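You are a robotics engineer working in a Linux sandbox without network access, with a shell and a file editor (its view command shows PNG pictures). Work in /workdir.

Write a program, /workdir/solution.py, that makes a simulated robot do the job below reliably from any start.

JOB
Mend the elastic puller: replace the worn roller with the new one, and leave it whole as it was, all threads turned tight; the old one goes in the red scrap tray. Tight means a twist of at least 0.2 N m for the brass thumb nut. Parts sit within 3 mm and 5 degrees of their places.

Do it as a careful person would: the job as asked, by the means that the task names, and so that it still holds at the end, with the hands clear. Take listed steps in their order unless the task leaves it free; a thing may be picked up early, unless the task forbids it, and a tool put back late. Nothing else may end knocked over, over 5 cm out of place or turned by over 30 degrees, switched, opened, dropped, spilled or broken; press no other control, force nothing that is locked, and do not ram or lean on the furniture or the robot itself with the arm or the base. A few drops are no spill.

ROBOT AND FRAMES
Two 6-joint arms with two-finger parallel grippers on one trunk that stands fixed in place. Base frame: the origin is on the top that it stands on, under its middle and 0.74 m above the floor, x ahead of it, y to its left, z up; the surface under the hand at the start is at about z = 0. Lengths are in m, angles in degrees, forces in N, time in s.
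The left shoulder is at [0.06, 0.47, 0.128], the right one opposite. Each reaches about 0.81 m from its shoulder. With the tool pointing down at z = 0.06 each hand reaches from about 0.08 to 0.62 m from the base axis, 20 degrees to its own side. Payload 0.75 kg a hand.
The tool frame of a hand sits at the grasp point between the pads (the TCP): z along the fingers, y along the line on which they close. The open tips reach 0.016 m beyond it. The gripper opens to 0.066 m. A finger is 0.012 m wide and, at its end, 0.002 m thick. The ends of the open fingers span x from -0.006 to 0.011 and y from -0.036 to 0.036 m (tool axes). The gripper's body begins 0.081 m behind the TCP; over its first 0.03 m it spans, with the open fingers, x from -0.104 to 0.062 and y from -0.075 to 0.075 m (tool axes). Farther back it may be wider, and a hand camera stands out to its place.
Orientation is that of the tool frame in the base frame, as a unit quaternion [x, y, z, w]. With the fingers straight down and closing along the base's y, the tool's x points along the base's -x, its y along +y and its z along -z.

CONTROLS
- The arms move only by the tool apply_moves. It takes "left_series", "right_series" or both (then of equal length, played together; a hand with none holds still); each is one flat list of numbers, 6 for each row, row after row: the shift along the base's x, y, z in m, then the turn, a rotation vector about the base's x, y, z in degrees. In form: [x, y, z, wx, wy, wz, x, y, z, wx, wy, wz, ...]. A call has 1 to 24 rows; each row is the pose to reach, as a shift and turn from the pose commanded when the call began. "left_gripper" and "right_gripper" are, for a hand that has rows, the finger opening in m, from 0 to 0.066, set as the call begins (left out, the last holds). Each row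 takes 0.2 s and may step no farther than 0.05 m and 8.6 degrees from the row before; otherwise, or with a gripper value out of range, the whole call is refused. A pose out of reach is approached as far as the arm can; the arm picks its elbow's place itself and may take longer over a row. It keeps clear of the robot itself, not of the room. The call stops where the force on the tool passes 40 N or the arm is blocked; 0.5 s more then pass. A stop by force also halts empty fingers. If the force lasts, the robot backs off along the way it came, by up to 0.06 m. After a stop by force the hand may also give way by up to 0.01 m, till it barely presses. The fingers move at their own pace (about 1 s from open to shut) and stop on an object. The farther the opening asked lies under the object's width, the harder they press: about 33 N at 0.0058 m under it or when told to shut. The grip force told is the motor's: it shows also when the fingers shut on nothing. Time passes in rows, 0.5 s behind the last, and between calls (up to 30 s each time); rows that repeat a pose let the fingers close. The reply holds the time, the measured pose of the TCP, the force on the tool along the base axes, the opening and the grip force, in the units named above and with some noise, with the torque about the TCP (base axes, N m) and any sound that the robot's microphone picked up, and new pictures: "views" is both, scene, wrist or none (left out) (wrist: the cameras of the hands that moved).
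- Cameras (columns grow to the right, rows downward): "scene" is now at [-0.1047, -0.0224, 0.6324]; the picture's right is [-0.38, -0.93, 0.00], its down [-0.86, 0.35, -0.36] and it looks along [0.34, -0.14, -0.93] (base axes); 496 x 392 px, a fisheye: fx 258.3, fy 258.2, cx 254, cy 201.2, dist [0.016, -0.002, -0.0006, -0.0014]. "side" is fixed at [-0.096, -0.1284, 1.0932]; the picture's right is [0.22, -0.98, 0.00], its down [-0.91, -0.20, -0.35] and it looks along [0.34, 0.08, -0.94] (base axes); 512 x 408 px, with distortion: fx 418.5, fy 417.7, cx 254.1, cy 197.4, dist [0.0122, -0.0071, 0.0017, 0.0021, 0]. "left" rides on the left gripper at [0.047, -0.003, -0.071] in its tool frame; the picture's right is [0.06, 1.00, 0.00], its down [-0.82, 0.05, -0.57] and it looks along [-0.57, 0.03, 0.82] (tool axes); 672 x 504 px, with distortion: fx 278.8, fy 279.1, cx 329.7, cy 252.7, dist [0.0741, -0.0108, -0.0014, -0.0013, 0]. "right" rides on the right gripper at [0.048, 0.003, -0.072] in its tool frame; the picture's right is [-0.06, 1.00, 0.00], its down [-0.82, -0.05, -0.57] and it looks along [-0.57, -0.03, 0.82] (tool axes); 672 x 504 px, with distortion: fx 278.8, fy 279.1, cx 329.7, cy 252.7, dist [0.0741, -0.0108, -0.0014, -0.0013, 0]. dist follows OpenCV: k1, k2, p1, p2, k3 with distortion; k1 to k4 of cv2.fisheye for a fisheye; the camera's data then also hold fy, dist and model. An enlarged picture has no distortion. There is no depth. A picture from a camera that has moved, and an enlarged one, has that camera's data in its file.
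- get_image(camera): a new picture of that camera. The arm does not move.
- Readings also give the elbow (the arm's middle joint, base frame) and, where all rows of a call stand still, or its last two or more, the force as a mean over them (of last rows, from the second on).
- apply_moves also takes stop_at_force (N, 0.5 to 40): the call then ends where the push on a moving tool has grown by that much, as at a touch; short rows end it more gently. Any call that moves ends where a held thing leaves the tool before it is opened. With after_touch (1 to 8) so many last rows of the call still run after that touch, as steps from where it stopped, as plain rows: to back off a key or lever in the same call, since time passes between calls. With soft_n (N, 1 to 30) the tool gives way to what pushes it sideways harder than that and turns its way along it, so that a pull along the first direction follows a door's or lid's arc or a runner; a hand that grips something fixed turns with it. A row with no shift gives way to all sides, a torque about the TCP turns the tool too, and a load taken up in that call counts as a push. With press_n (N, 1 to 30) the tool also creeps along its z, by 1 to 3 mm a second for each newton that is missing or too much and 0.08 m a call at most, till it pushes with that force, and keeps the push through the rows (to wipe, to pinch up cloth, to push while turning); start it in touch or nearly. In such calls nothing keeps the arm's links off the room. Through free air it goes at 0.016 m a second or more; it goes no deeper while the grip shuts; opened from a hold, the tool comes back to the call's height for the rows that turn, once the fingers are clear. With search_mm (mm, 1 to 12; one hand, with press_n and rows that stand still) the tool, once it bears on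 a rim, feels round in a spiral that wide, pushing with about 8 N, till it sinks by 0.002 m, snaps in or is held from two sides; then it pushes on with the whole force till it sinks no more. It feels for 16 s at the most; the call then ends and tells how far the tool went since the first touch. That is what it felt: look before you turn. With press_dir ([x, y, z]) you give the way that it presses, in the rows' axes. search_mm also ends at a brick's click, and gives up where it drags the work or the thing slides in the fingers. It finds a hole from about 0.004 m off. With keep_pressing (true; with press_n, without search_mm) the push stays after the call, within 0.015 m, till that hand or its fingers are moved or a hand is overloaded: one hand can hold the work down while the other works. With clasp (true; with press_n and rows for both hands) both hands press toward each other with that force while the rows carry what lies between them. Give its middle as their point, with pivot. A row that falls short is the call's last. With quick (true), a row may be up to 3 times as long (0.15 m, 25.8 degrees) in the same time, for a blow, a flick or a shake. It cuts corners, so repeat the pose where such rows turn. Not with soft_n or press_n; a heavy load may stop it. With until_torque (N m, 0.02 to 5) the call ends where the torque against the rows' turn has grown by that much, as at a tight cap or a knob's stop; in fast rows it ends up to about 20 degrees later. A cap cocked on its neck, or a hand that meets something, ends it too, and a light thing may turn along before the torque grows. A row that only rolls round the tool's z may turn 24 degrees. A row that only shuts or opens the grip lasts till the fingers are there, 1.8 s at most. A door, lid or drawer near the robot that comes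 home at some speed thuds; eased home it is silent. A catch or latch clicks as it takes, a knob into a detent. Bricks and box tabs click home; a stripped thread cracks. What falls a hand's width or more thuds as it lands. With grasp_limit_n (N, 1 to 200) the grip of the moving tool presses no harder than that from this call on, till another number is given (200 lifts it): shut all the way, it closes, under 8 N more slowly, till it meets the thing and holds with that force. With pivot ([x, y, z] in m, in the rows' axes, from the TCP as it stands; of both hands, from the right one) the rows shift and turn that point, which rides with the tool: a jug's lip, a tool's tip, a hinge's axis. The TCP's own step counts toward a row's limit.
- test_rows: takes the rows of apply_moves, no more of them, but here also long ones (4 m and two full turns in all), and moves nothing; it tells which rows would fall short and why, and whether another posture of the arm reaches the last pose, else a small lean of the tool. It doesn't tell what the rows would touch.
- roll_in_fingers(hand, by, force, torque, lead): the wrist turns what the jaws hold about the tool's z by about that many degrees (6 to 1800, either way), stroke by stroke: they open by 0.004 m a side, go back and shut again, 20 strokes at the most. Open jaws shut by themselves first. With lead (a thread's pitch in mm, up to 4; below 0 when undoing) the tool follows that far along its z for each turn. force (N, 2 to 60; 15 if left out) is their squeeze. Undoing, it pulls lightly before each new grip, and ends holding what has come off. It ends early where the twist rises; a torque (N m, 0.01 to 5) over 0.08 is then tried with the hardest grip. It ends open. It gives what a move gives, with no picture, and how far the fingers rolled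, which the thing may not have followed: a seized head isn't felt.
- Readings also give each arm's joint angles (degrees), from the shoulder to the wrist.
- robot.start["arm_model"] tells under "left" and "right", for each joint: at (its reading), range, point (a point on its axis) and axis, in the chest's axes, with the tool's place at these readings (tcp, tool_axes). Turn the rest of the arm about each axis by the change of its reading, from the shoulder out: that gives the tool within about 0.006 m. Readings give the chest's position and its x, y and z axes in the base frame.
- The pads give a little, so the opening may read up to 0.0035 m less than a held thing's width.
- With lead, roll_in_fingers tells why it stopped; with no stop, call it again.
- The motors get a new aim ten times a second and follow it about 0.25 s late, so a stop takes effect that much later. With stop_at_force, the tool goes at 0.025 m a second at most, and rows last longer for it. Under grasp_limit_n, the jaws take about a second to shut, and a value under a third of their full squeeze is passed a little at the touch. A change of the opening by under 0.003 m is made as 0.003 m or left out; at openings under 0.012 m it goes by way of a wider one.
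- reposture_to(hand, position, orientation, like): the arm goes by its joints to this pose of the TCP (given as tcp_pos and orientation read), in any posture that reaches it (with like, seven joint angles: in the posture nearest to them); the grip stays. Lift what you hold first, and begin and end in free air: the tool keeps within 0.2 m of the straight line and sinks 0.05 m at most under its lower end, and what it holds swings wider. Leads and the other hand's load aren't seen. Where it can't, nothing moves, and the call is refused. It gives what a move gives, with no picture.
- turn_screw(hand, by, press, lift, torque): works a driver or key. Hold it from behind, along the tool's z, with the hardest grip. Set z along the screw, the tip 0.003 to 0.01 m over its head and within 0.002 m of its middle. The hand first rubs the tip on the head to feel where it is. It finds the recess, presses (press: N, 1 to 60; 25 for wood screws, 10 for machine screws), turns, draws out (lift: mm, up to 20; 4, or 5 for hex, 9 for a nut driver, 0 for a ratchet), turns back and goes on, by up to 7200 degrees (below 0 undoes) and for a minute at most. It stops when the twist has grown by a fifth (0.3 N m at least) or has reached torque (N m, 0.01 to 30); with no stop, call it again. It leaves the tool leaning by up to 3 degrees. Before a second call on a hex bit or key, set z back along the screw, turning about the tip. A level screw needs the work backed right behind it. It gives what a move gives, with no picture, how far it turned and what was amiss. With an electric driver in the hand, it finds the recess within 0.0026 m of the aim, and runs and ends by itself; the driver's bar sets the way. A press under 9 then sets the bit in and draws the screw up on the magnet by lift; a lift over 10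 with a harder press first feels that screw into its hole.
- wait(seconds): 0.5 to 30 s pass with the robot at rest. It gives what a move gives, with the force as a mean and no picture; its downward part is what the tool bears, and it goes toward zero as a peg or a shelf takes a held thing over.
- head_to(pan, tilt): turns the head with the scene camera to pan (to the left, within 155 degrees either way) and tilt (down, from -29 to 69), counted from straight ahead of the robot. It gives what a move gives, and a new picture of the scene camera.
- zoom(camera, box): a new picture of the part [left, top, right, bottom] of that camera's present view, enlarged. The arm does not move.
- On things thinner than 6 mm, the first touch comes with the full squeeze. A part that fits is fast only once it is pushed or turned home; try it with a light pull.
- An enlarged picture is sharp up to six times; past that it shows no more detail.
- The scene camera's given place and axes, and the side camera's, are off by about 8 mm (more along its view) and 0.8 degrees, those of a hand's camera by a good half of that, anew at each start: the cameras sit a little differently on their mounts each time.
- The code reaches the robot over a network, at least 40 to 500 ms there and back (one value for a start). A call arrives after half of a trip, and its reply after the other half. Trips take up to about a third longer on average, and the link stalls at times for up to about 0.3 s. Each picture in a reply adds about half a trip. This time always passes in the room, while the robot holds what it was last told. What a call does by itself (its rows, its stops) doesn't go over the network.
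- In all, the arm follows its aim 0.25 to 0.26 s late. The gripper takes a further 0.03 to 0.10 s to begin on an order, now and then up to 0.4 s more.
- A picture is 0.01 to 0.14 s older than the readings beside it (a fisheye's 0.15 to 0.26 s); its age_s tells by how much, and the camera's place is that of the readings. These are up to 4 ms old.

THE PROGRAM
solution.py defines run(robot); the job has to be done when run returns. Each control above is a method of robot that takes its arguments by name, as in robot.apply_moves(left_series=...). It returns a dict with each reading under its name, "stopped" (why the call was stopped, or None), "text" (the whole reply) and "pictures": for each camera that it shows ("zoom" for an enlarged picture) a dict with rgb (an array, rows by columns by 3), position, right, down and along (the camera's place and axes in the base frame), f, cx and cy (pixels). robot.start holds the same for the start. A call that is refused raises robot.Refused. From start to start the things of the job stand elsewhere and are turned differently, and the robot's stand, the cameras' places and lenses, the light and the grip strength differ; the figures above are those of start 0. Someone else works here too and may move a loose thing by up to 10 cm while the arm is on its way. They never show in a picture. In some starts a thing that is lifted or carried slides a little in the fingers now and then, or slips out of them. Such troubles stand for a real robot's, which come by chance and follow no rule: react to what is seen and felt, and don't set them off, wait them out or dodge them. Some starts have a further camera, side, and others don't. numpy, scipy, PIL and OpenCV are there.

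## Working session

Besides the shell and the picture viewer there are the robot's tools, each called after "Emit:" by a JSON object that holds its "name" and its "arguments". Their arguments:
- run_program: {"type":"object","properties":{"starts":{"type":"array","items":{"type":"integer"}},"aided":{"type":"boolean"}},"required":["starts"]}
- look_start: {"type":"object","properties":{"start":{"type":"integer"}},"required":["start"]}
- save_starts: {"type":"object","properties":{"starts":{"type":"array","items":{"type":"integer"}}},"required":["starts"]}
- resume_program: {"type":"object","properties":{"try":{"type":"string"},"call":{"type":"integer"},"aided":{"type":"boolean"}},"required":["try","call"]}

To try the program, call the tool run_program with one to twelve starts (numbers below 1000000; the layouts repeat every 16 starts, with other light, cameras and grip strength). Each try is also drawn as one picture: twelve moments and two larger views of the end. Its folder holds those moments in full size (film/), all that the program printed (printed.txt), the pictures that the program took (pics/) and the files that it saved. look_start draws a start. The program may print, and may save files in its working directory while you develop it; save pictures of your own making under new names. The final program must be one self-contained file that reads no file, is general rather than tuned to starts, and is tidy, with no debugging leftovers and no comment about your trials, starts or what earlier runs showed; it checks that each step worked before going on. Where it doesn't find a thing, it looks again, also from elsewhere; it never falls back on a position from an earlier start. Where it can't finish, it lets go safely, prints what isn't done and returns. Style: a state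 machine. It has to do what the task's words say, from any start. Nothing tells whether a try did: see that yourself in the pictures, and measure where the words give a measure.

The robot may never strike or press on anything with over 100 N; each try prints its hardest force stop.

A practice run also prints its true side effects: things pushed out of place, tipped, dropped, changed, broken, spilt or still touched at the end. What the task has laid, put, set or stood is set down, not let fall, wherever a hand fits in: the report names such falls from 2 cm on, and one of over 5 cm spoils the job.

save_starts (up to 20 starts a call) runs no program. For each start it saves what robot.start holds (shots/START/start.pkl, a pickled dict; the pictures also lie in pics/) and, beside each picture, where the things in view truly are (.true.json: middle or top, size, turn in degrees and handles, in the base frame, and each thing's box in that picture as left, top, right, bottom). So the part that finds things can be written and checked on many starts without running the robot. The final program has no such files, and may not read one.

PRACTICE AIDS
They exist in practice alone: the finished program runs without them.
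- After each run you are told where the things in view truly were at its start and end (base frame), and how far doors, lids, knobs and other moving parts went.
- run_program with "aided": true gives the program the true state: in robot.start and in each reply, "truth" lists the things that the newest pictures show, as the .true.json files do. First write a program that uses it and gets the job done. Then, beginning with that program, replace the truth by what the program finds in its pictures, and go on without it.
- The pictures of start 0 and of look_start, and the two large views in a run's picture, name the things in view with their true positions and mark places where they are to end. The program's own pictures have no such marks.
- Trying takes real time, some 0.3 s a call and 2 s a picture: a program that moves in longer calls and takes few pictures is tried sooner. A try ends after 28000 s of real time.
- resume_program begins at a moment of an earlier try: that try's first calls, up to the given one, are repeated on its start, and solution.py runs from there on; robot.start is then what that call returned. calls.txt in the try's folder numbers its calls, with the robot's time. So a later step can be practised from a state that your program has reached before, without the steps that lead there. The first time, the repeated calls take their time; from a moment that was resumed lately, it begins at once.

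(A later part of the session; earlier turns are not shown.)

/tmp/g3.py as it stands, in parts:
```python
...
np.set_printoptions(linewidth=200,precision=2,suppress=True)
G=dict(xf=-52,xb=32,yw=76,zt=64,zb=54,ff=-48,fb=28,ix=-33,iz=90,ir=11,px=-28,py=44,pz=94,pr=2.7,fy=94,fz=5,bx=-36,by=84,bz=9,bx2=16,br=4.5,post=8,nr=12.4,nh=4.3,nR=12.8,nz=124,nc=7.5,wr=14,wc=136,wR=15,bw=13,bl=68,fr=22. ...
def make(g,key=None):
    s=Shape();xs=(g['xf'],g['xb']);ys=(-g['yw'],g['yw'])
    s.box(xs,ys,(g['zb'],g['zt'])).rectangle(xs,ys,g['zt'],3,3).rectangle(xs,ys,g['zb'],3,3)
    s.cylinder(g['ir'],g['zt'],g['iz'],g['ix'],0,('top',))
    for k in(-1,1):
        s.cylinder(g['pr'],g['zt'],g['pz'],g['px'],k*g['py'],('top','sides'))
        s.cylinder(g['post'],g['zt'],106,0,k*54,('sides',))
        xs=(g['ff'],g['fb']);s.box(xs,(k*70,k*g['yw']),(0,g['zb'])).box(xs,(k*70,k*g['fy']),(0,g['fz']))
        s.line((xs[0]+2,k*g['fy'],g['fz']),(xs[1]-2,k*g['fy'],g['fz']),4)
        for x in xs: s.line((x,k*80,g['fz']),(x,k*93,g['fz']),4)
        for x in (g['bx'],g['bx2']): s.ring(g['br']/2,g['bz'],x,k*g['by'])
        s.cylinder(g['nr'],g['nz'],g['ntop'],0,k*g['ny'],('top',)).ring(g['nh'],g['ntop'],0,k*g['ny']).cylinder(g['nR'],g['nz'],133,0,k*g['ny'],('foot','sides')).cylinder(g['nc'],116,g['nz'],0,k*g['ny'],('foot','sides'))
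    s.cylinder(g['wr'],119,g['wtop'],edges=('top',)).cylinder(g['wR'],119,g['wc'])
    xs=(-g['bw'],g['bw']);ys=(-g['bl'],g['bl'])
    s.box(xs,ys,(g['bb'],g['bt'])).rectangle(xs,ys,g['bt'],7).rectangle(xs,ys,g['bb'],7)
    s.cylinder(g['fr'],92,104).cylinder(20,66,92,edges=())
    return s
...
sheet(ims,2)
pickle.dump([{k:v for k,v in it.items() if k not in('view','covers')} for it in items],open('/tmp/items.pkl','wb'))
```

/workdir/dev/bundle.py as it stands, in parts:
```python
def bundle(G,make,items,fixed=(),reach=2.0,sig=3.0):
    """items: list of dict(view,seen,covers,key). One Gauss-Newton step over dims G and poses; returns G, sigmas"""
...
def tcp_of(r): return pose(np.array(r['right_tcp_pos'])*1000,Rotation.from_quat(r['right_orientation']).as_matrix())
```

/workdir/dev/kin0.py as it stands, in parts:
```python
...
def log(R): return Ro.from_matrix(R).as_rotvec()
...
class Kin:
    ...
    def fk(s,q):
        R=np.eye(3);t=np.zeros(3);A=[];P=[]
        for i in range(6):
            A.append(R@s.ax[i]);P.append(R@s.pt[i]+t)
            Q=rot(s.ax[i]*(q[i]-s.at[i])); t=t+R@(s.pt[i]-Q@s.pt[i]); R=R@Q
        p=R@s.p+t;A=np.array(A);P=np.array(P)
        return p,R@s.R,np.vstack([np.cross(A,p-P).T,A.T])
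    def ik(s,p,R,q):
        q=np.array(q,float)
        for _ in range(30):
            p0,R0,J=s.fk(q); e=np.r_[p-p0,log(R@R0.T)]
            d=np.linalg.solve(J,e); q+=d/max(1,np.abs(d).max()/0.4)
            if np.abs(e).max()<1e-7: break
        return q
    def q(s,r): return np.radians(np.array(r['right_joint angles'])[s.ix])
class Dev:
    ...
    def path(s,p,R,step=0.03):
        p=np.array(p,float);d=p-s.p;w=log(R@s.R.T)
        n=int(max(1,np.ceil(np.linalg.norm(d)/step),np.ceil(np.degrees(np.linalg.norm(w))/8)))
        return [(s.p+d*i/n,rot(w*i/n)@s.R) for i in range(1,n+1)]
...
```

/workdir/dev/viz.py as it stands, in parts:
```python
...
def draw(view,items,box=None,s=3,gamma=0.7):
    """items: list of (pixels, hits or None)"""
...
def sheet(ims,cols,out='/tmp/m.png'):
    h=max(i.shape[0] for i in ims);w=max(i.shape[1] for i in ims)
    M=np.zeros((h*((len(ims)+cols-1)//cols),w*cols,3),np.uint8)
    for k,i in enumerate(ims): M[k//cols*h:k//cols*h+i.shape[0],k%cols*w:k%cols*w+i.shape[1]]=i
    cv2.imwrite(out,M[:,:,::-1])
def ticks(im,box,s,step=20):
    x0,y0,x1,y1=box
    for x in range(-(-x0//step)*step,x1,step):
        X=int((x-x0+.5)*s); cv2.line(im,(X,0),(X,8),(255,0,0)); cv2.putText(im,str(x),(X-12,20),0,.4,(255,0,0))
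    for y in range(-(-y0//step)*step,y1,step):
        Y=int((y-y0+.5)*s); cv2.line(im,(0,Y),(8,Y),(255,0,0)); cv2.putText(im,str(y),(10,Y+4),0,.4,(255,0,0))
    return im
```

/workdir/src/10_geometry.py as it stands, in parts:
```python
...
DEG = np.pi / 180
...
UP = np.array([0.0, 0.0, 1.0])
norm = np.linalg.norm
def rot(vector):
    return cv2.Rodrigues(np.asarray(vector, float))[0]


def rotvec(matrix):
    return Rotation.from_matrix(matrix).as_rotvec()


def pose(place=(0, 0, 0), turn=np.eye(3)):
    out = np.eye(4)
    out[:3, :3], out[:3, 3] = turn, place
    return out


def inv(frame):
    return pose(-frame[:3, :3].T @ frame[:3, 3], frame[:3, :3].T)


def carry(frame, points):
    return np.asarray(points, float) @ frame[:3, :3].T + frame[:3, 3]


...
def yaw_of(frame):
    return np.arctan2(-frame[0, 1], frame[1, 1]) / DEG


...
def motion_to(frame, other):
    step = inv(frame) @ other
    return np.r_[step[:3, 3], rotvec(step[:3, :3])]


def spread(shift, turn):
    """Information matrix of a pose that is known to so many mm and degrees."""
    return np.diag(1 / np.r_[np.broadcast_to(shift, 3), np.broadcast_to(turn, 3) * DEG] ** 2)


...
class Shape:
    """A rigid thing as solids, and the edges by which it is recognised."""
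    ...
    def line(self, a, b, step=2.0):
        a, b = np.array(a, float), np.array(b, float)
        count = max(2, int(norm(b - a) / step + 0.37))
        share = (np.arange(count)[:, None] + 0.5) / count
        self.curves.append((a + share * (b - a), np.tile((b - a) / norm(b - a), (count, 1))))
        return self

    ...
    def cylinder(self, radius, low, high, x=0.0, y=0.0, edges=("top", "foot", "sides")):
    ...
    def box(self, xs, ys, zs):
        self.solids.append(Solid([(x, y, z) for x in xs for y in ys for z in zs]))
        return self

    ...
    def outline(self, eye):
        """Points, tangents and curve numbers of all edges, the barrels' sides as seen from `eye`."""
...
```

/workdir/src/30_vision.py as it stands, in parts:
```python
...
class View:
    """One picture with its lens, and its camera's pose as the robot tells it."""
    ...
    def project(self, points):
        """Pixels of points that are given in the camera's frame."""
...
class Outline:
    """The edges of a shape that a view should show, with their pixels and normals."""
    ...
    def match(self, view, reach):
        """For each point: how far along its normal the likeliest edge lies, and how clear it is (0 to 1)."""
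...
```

View /tmp/m.png

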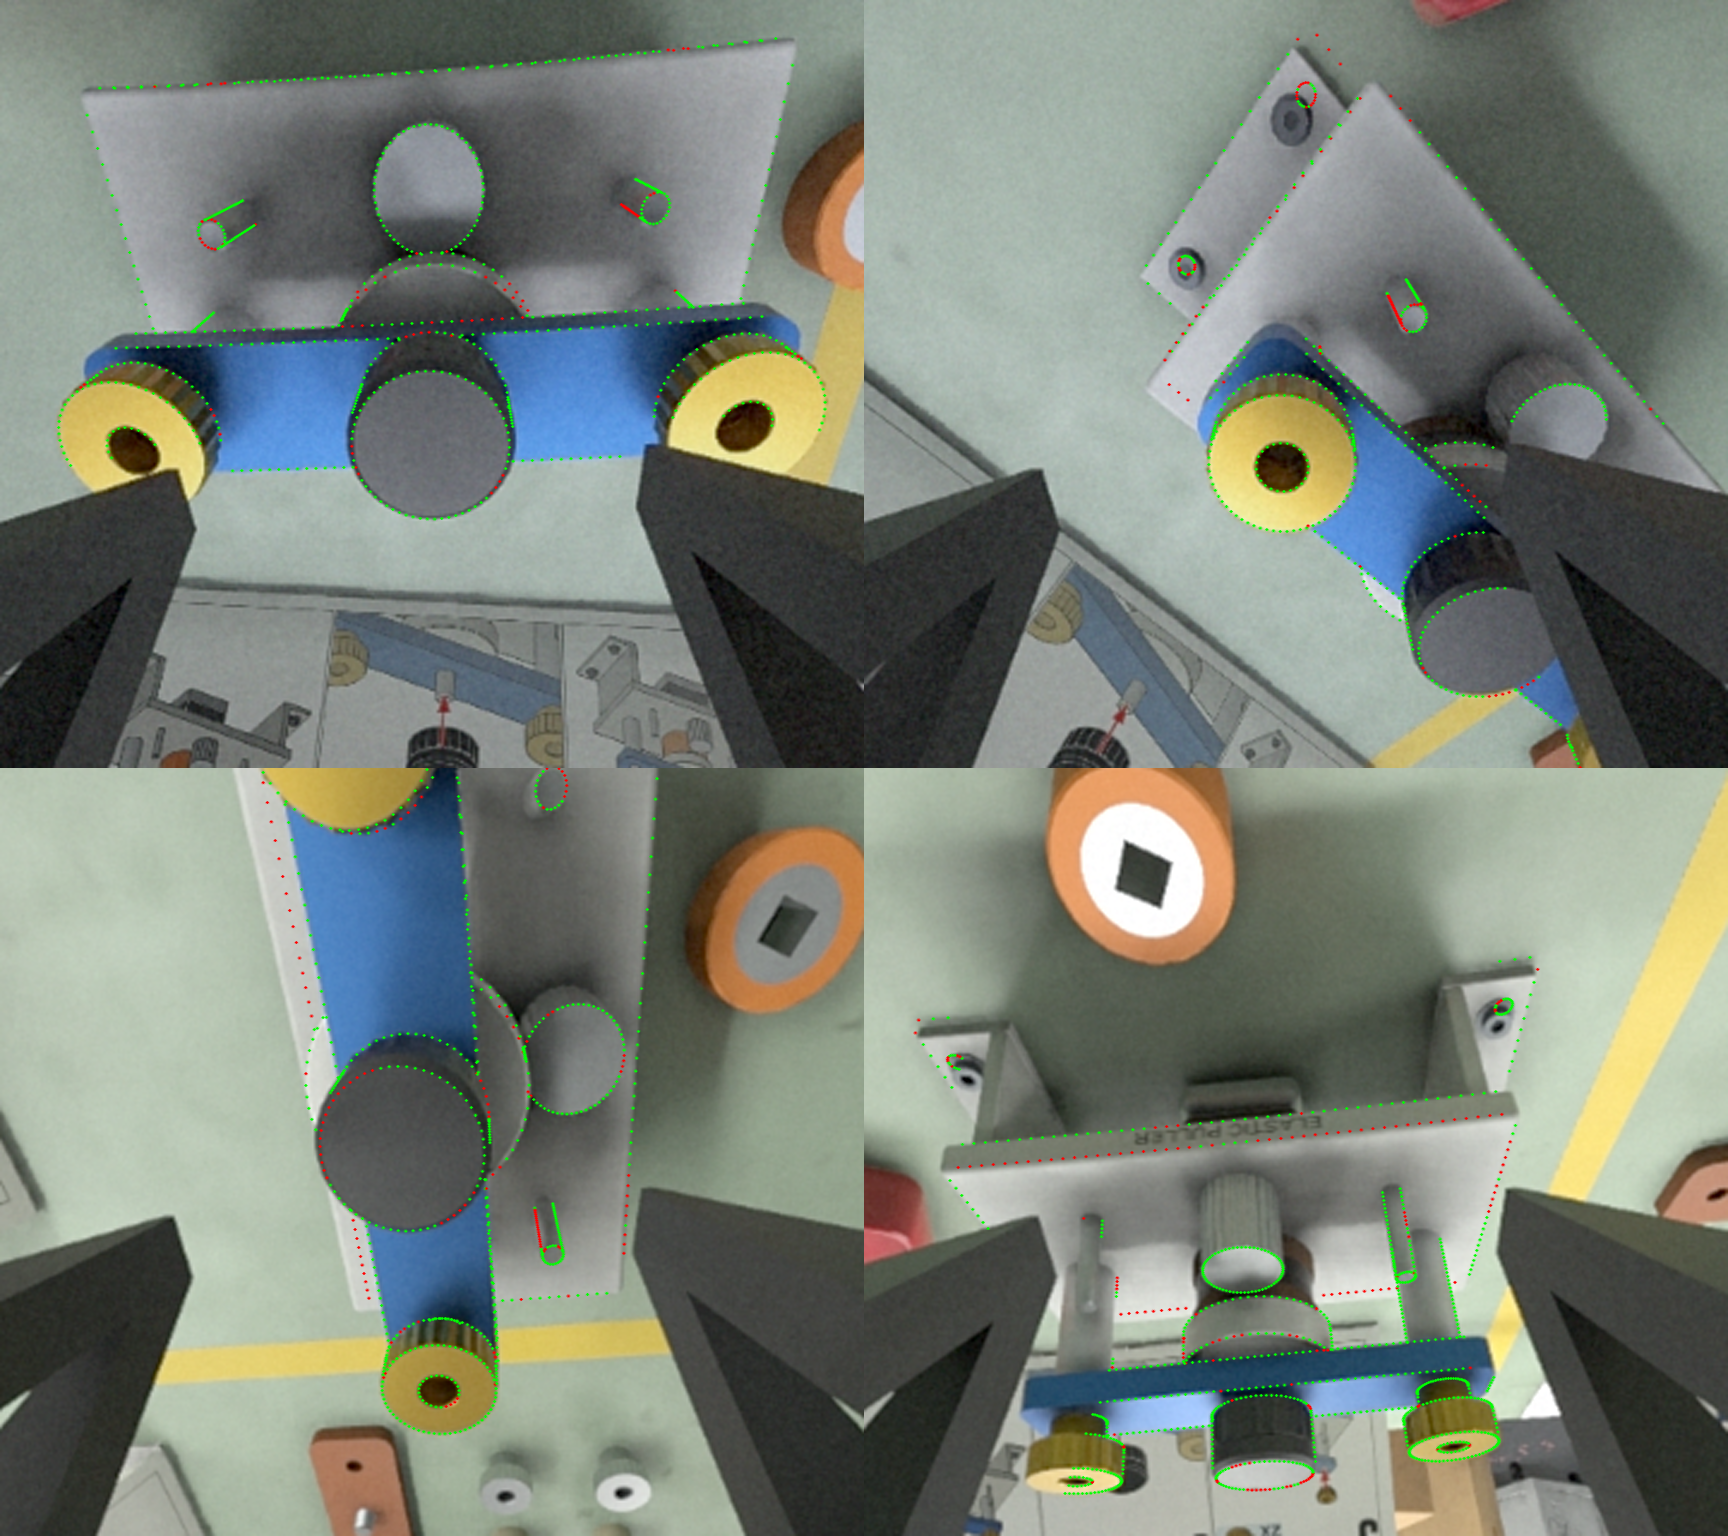

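```bash
cd /workdir; python3 - <<'E'
s=open('/tmp/g3.py').read()
s=s.replace("xb=28,yw=77,zt=62,zb=54,ix=-33,iz=89","xb=32,yw=76,zt=64,zb=54,ff=-48,fb=28,ix=-33,iz=90").replace("py=45,pz=93,pr=2.5,fy=95,fz=5,bx=-40,by=86,bz=9,bx2=14,br=5","py=44,pz=94,pr=2.7,fy=94,fz=5,bx=-36,by=84,bz=9,bx2=16,br=4.5")
s=s.replace("        s.box(xs,(k*70,k*g['yw'])","        xs=(g['ff'],g['fb']);s.box(xs,(k*70,k*g['yw'])")
s=s.replace(".cylinder(g['wR'],119,136,edges=('foot','sides'))",".cylinder(g['wR'],119,g['wc'])").replace("wr=14,","wr=14,wc=136,")
open('/tmp/g3.py','w').write(s)
E
python3 /tmp/g3.py
cat > /tmp/k1.py <<'E'
import sys,pickle,time; sys.path.insert(0,'dev')
from kin0 import Kin
exec(open('src/10_geometry.py').read()+open('src/30_vision.py').read()+open('dev/bundle.py').read())
from scipy.optimize import least_squares
np.set_printoptions(linewidth=200,precision=2,suppress=True)
items=pickle.load(open('/tmp/items.pkl','rb'))
for run in ('006_start0','006_start3'):
    st,_=pickle.load(open(f'runs/{run}/log.pkl','rb'));k=Kin(st)
    its=[it for it in items if it['run']==run and it['share']>0.7]
    for it in its:
        it['told']=View(it['r']['pictures']['right']).told
    Ms=[inv(tcp_of(it['r']))@it['told'] for it in its]
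    M=pose(np.mean([m[:3,3] for m in Ms],0),Rotation.from_matrix([m[:3,:3] for m in Ms]).mean().as_matrix())
    print('mount',M[:3,3],np.std([motion_to(M,m) for m in Ms],0)/[1,1,1,DEG,DEG,DEG])
    for it in its:
        T=it['told']@inv(M);it['q']=k.ik(T[:3,3]/1000,T[:3,:3],k.q(it['r']))
        p,R,J=k.fk(it['q']);it['J']=J
        it['L']=np.linalg.cholesky(np.linalg.inv(np.linalg.inv(it['info'])+np.linalg.inv(spread(.1,.03)))).T
    def pred(x,it):
        J=it['J'];dq=x[:6]*DEG;dq[1]+=x[12]*DEG*(-J[2,1]-.43)/.43;dq[2]+=x[13]*DEG*(-J[2,2]-.3)/.3
        p,R,_=k.fk(it['q']+dq)
        return inv(pose(p*1000,R)@pose(x[6:9],rot(x[9:12]*DEG))@M)@pose(np.array(it['c'])+x[14:17])
    def res(x): return np.concatenate([it['L']@motion_to(it['seen'],pred(x,it)) for it in its]+[x/np.array([3]*6+[3]*3+[.4]*3+[2,2]+[.3]*3)])
    r=least_squares(res,np.zeros(17),loss='soft_l1');print(run,'dq',r.x[:6],'mount',r.x[6:12],'sag',r.x[12:14],r.x[14:])
    for it in its:
        C=pose(it['c'])@inv(it['seen']);Cp=pose(it['c'])@inv(pred(r.x,it));Mt=pose(r.x[6:9],rot(r.x[9:12]*DEG))@M
        T=C@inv(Mt);Tp=Cp@inv(Mt);Tr=it['told']@inv(M)
        if run[-1]=='0' or it['i']%3==0: print(it['i'],'true-read',(T-Tr)[:3,3],rotvec(T[:3,:3]@Tr[:3,:3].T)/DEG,' resid',(T-Tp)[:3,3],rotvec(T[:3,:3]@Tp[:3,:3].T)/DEG)
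E
python3 /tmp/k1.py
```

```text
0.24350666999816895
0.23668026975751263 xf=-51.87(0.04) xb=33.95(0.04) yw=75.76(0.04) zt=62.62(0.08) zb=54.38(0.11) ff=-46.04(0.12) fb=28.05(0.16) ix=-33.02(0.03) iz=89.86(0.05) ir=10.89(0.01) px=-28.27(0.02) py=44.00(0.03) pz=93.95(0.06) pr=2.65(0.01) fy=94.11(0.07) fz=4.03(0.16) bx=-36.60(0.12) by=84.26(0.09) bz=9.73(0.18) bx2=16.04(0.10) br=4.31(0.09) post=7.96(0.03) nr=12.49(0.01) nh=4.46(0.01) nR=12.67(0.02) nz=124.17(0.05) nc=7.49(0.05) wr=13.49(0.01) wc=135.53(0.04) wR=14.86(0.01) bw=12.98(0.01) bl=68.05(0.05) fr=22.97(0.02) ny=54.00(0.00) ntop=134.00(0.00) wtop=137.07(0.04) bt=115.84(0.03) bb=106.02(0.05)
[0.83 0.84 0.79 0.86 0.86 0.78 0.82 0.8  0.85 0.85 0.82 0.81 0.78 0.82 0.75 0.8  0.85 0.86 0.83 0.82 0.87 0.82 0.84 0.84 0.85 0.91 0.8  0.76 0.84 0.85 0.78 0.78 0.77 0.77 0.78 0.81 0.85 0.8  0.85
 0.84 0.78 0.79 0.82 0.86 0.83 0.86 0.81 0.78 0.78 0.82 0.81 0.82 0.84 0.45 0.86 0.87 0.82 0.84 0.84 0.82 0.87 0.8  0.36 0.85 0.4  0.78 0.77 0.79 0.78 0.79]
mount [ 47.23   2.89 -71.33] [0.32 0.2  0.2  0.04 0.05 0.06]
006_start0 dq [ 0.13  0.28 -0.36 -0.45  0.5   0.  ] mount [ 0.9   2.88 -1.3   0.02  0.09  0.  ] sag [-0.21 -0.08] [0.04 0.15 0.21]
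0 true-read [ 0.34 -0.82 -0.27] [-0.52 -0.1   0.01]  resid [ 0.12 -0.18  0.21] [0.06 0.04 0.  ]
1 true-read [ 0.46 -0.71 -0.25] [-0.55 -0.16  0.14]  resid [ 0.1  -0.15  0.15] [ 0.04 -0.01  0.03]
2 true-read [ 1.19 -0.45 -0.46] [-0.62  0.02  0.12]  resid [ 0.72  0.04 -0.09] [-0.03  0.21 -0.  ]
3 true-read [ 0.16 -0.48 -0.33] [-0.67 -0.24  0.12]  resid [-0.24  0.04  0.07] [-0.07 -0.09 -0.05]
4 true-read [ 0.47 -0.35 -0.58] [-0.52 -0.15  0.22]  resid [ 0.07  0.17 -0.19] [ 0.07 -0.    0.06]
5 true-read [ 0.35 -0.37 -0.24] [-0.55 -0.11  0.19]  resid [-0.05  0.15  0.15] [0.05 0.03 0.03]
6 true-read [ 0.64 -0.44 -0.06] [-0.57 -0.06  0.16]  resid [0.25 0.09 0.34] [ 0.03  0.09 -0.  ]
7 true-read [ 0.4  -0.55 -0.19] [-0.54 -0.15  0.19]  resid [ 0.01 -0.03  0.2 ] [0.05 0.   0.03]
8 true-read [ 0.21 -0.69 -0.29] [-0.6  -0.26  0.14]  resid [-0.18 -0.17  0.11] [-0.   -0.12 -0.02]
9 true-read [ 0.49 -0.51 -0.7 ] [-0.64 -0.1   0.07]  resid [ 0.1   0.   -0.28] [-0.04  0.04 -0.1 ]
10 true-read [ 0.17 -0.42 -0.51] [-0.58 -0.13  0.17]  resid [-0.22  0.11 -0.09] [0.02 0.01 0.  ]
11 true-read [ 0.27 -0.46 -0.2 ] [-0.58 -0.13  0.2 ]  resid [-0.11  0.07  0.24] [0.02 0.   0.02]
12 true-read [ 0.29 -0.58 -0.59] [-0.55 -0.15  0.18]  resid [-0.09 -0.04 -0.15] [ 0.05 -0.01  0.  ]
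13 true-read [ 0.64 -0.59 -0.5 ] [-0.61 -0.14  0.18]  resid [ 0.26 -0.05 -0.06] [-0.01 -0.    0.01]
14 true-read [ 0.49 -0.56 -0.54] [-0.59 -0.08  0.16]  resid [ 0.12 -0.02 -0.1 ] [ 0.01  0.06 -0.01]
15 true-read [ 0.24 -0.49  0.02] [-0.64 -0.11  0.19]  resid [-0.13  0.04  0.46] [-0.04  0.02  0.02]
16 true-read [ 0.19 -0.42 -0.53] [-0.49 -0.16  0.22]  resid [-0.05  0.18 -0.06] [0.08 0.03 0.07]
17 true-read [ 0.37 -0.67 -0.53] [-0.52 -0.12  0.16]  resid [ 0.13 -0.08 -0.08] [0.05 0.07 0.02]
18 true-read [ 0.11 -0.56 -0.52] [-0.49 -0.2   0.16]  resid [-0.14  0.02 -0.09] [ 0.08 -0.01  0.02]
19 true-read [ 0.55 -0.59 -0.25] [-0.65 -0.15  0.16]  resid [ 0.03 -0.09  0.11] [-0.03 -0.06 -0.04]
20 true-read [ 0.48 -0.48 -0.4 ] [-0.63 -0.04  0.17]  resid [-0.02  0.02 -0.02] [-0.01  0.04 -0.04]
21 true-read [ 0.57 -0.73 -0.11] [-0.61 -0.04  0.16]  resid [ 0.08 -0.21  0.29] [ 0.01  0.03 -0.05]
22 true-read [ 0.38 -0.5  -0.48] [-0.59  0.2   0.44]  resid [0.25 0.03 0.17] [-0.02  0.01  0.04]
23 true-read [-0.63  0.11 -0.71] [-0.47  0.2   0.61]  resid [-0.16  0.05  0.09] [-0.11 -0.07 -0.01]
24 true-read [ 0.14 -0.65  0.21] [-0.77  0.22  0.28]  resid [-0.32  0.06  0.51] [-0.17  0.02 -0.05]
25 true-read [-0.57 -0.62  1.29] [-1.38  0.    0.02]  resid [-0.9  -0.01  1.8 ] [-0.81 -0.23 -0.38]
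26 true-read [ 1.42  0.12 -1.91] [-0.46 -0.42  0.45]  resid [ 0.78  0.59 -1.64] [ 0.18 -0.39  0.09]
27 true-read [ 0.48 -0.04  0.16] [-0.46  0.21  0.31]  resid [0.   0.21 0.74] [ 0.09  0.46 -0.03]
28 true-read [ 1.08 -0.11  1.13] [-0.43 -0.05  0.11]  resid [ 0.35 -0.38  0.84] [0.02 0.39 0.05]
29 true-read [ 0.02 -0.38  0.26] [-0.45 -0.2   0.16]  resid [-0.26  0.07  0.32] [0.03 0.16 0.09]
30 true-read [ 0.69 -0.43 -0.51] [-0.62 -0.16  0.14]  resid [ 0.25  0.07 -0.13] [-0.03  0.01 -0.  ]
31 true-read [ 0.42 -0.49 -0.41] [-0.65 -0.14  0.13]  resid [-0.01  0.01 -0.03] [-0.06  0.03 -0.01]
32 true-read [ 0.48 -0.68 -0.35] [-0.62 -0.17  0.12]  resid [ 0.04 -0.18  0.03] [-0.02  0.   -0.02]
33 true-read [ 0.22 -0.46 -0.45] [-0.61 -0.23  0.14]  resid [-0.22  0.04 -0.07] [-0.02 -0.06  0.  ]
34 true-read [ 0.28 -0.64 -0.55] [-0.64 -0.23  0.14]  resid [-0.15 -0.14 -0.16] [-0.05 -0.06 -0.  ]
mount [ 47.67   2.84 -71.39] [0.24 0.18 0.17 0.06 0.04 0.05]
006_start3 dq [ 1.24  0.09  0.07 -3.22 -3.06  4.69] mount [-1.69  3.36 -3.55 -0.03 -0.05  0.05] sag [-0.04 -0.24] [ 8.94 -0.97  0.09]
0 true-read [-2.02  8.95 -0.58] [ 0.6  -4.36 -4.32]  resid [-0.1  -0.17  0.15] [ 0.02 -0.06  0.05]
3 true-read [-1.57  8.57 -0.66] [ 0.55 -4.48 -3.18]  resid [-0.01 -0.18 -0.05] [ 0.01 -0.07 -0.01]
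6 true-read [-1.69  8.83 -0.64] [ 0.53 -4.39 -3.25]  resid [-0.12  0.12  0.33] [ 0.11  0.09 -0.02]
9 true-read [-1.34  8.54 -0.72] [ 0.5  -4.37 -3.21]  resid [ 0.22 -0.15 -0.06] [ 0.   -0.   -0.05]
12 true-read [-1.43  8.32 -1.02] [ 0.41 -4.28 -3.23]  resid [ 0.09 -0.19  0.08] [0.09 0.07 0.04]
15 true-read [-1.47  8.4  -0.82] [ 0.45 -4.31 -3.22]  resid [ 0.09 -0.18  0.12] [0.07 0.03 0.03]
21 true-read [-0.6   7.35 -0.79] [ 0.01 -4.31 -2.96]  resid [-0.19 -0.04  0.08] [-0.04 -0.   -0.03]
24 true-read [ 1.62  3.46 -0.32] [-1.35 -3.9  -1.98]  resid [0.3  0.11 0.68] [-0.28  0.02  0.04]
30 true-read [-1.35  8.97 -0.69] [ 0.67 -4.33 -3.3 ]  resid [ 0.27  0.1  -0.05] [-0.    0.07 -0.  ]
33 true-read [-1.59  9.05 -0.63] [ 0.67 -4.37 -3.33]  resid [ 0.01  0.18 -0.04] [-0.01  0.02 -0.03]
```

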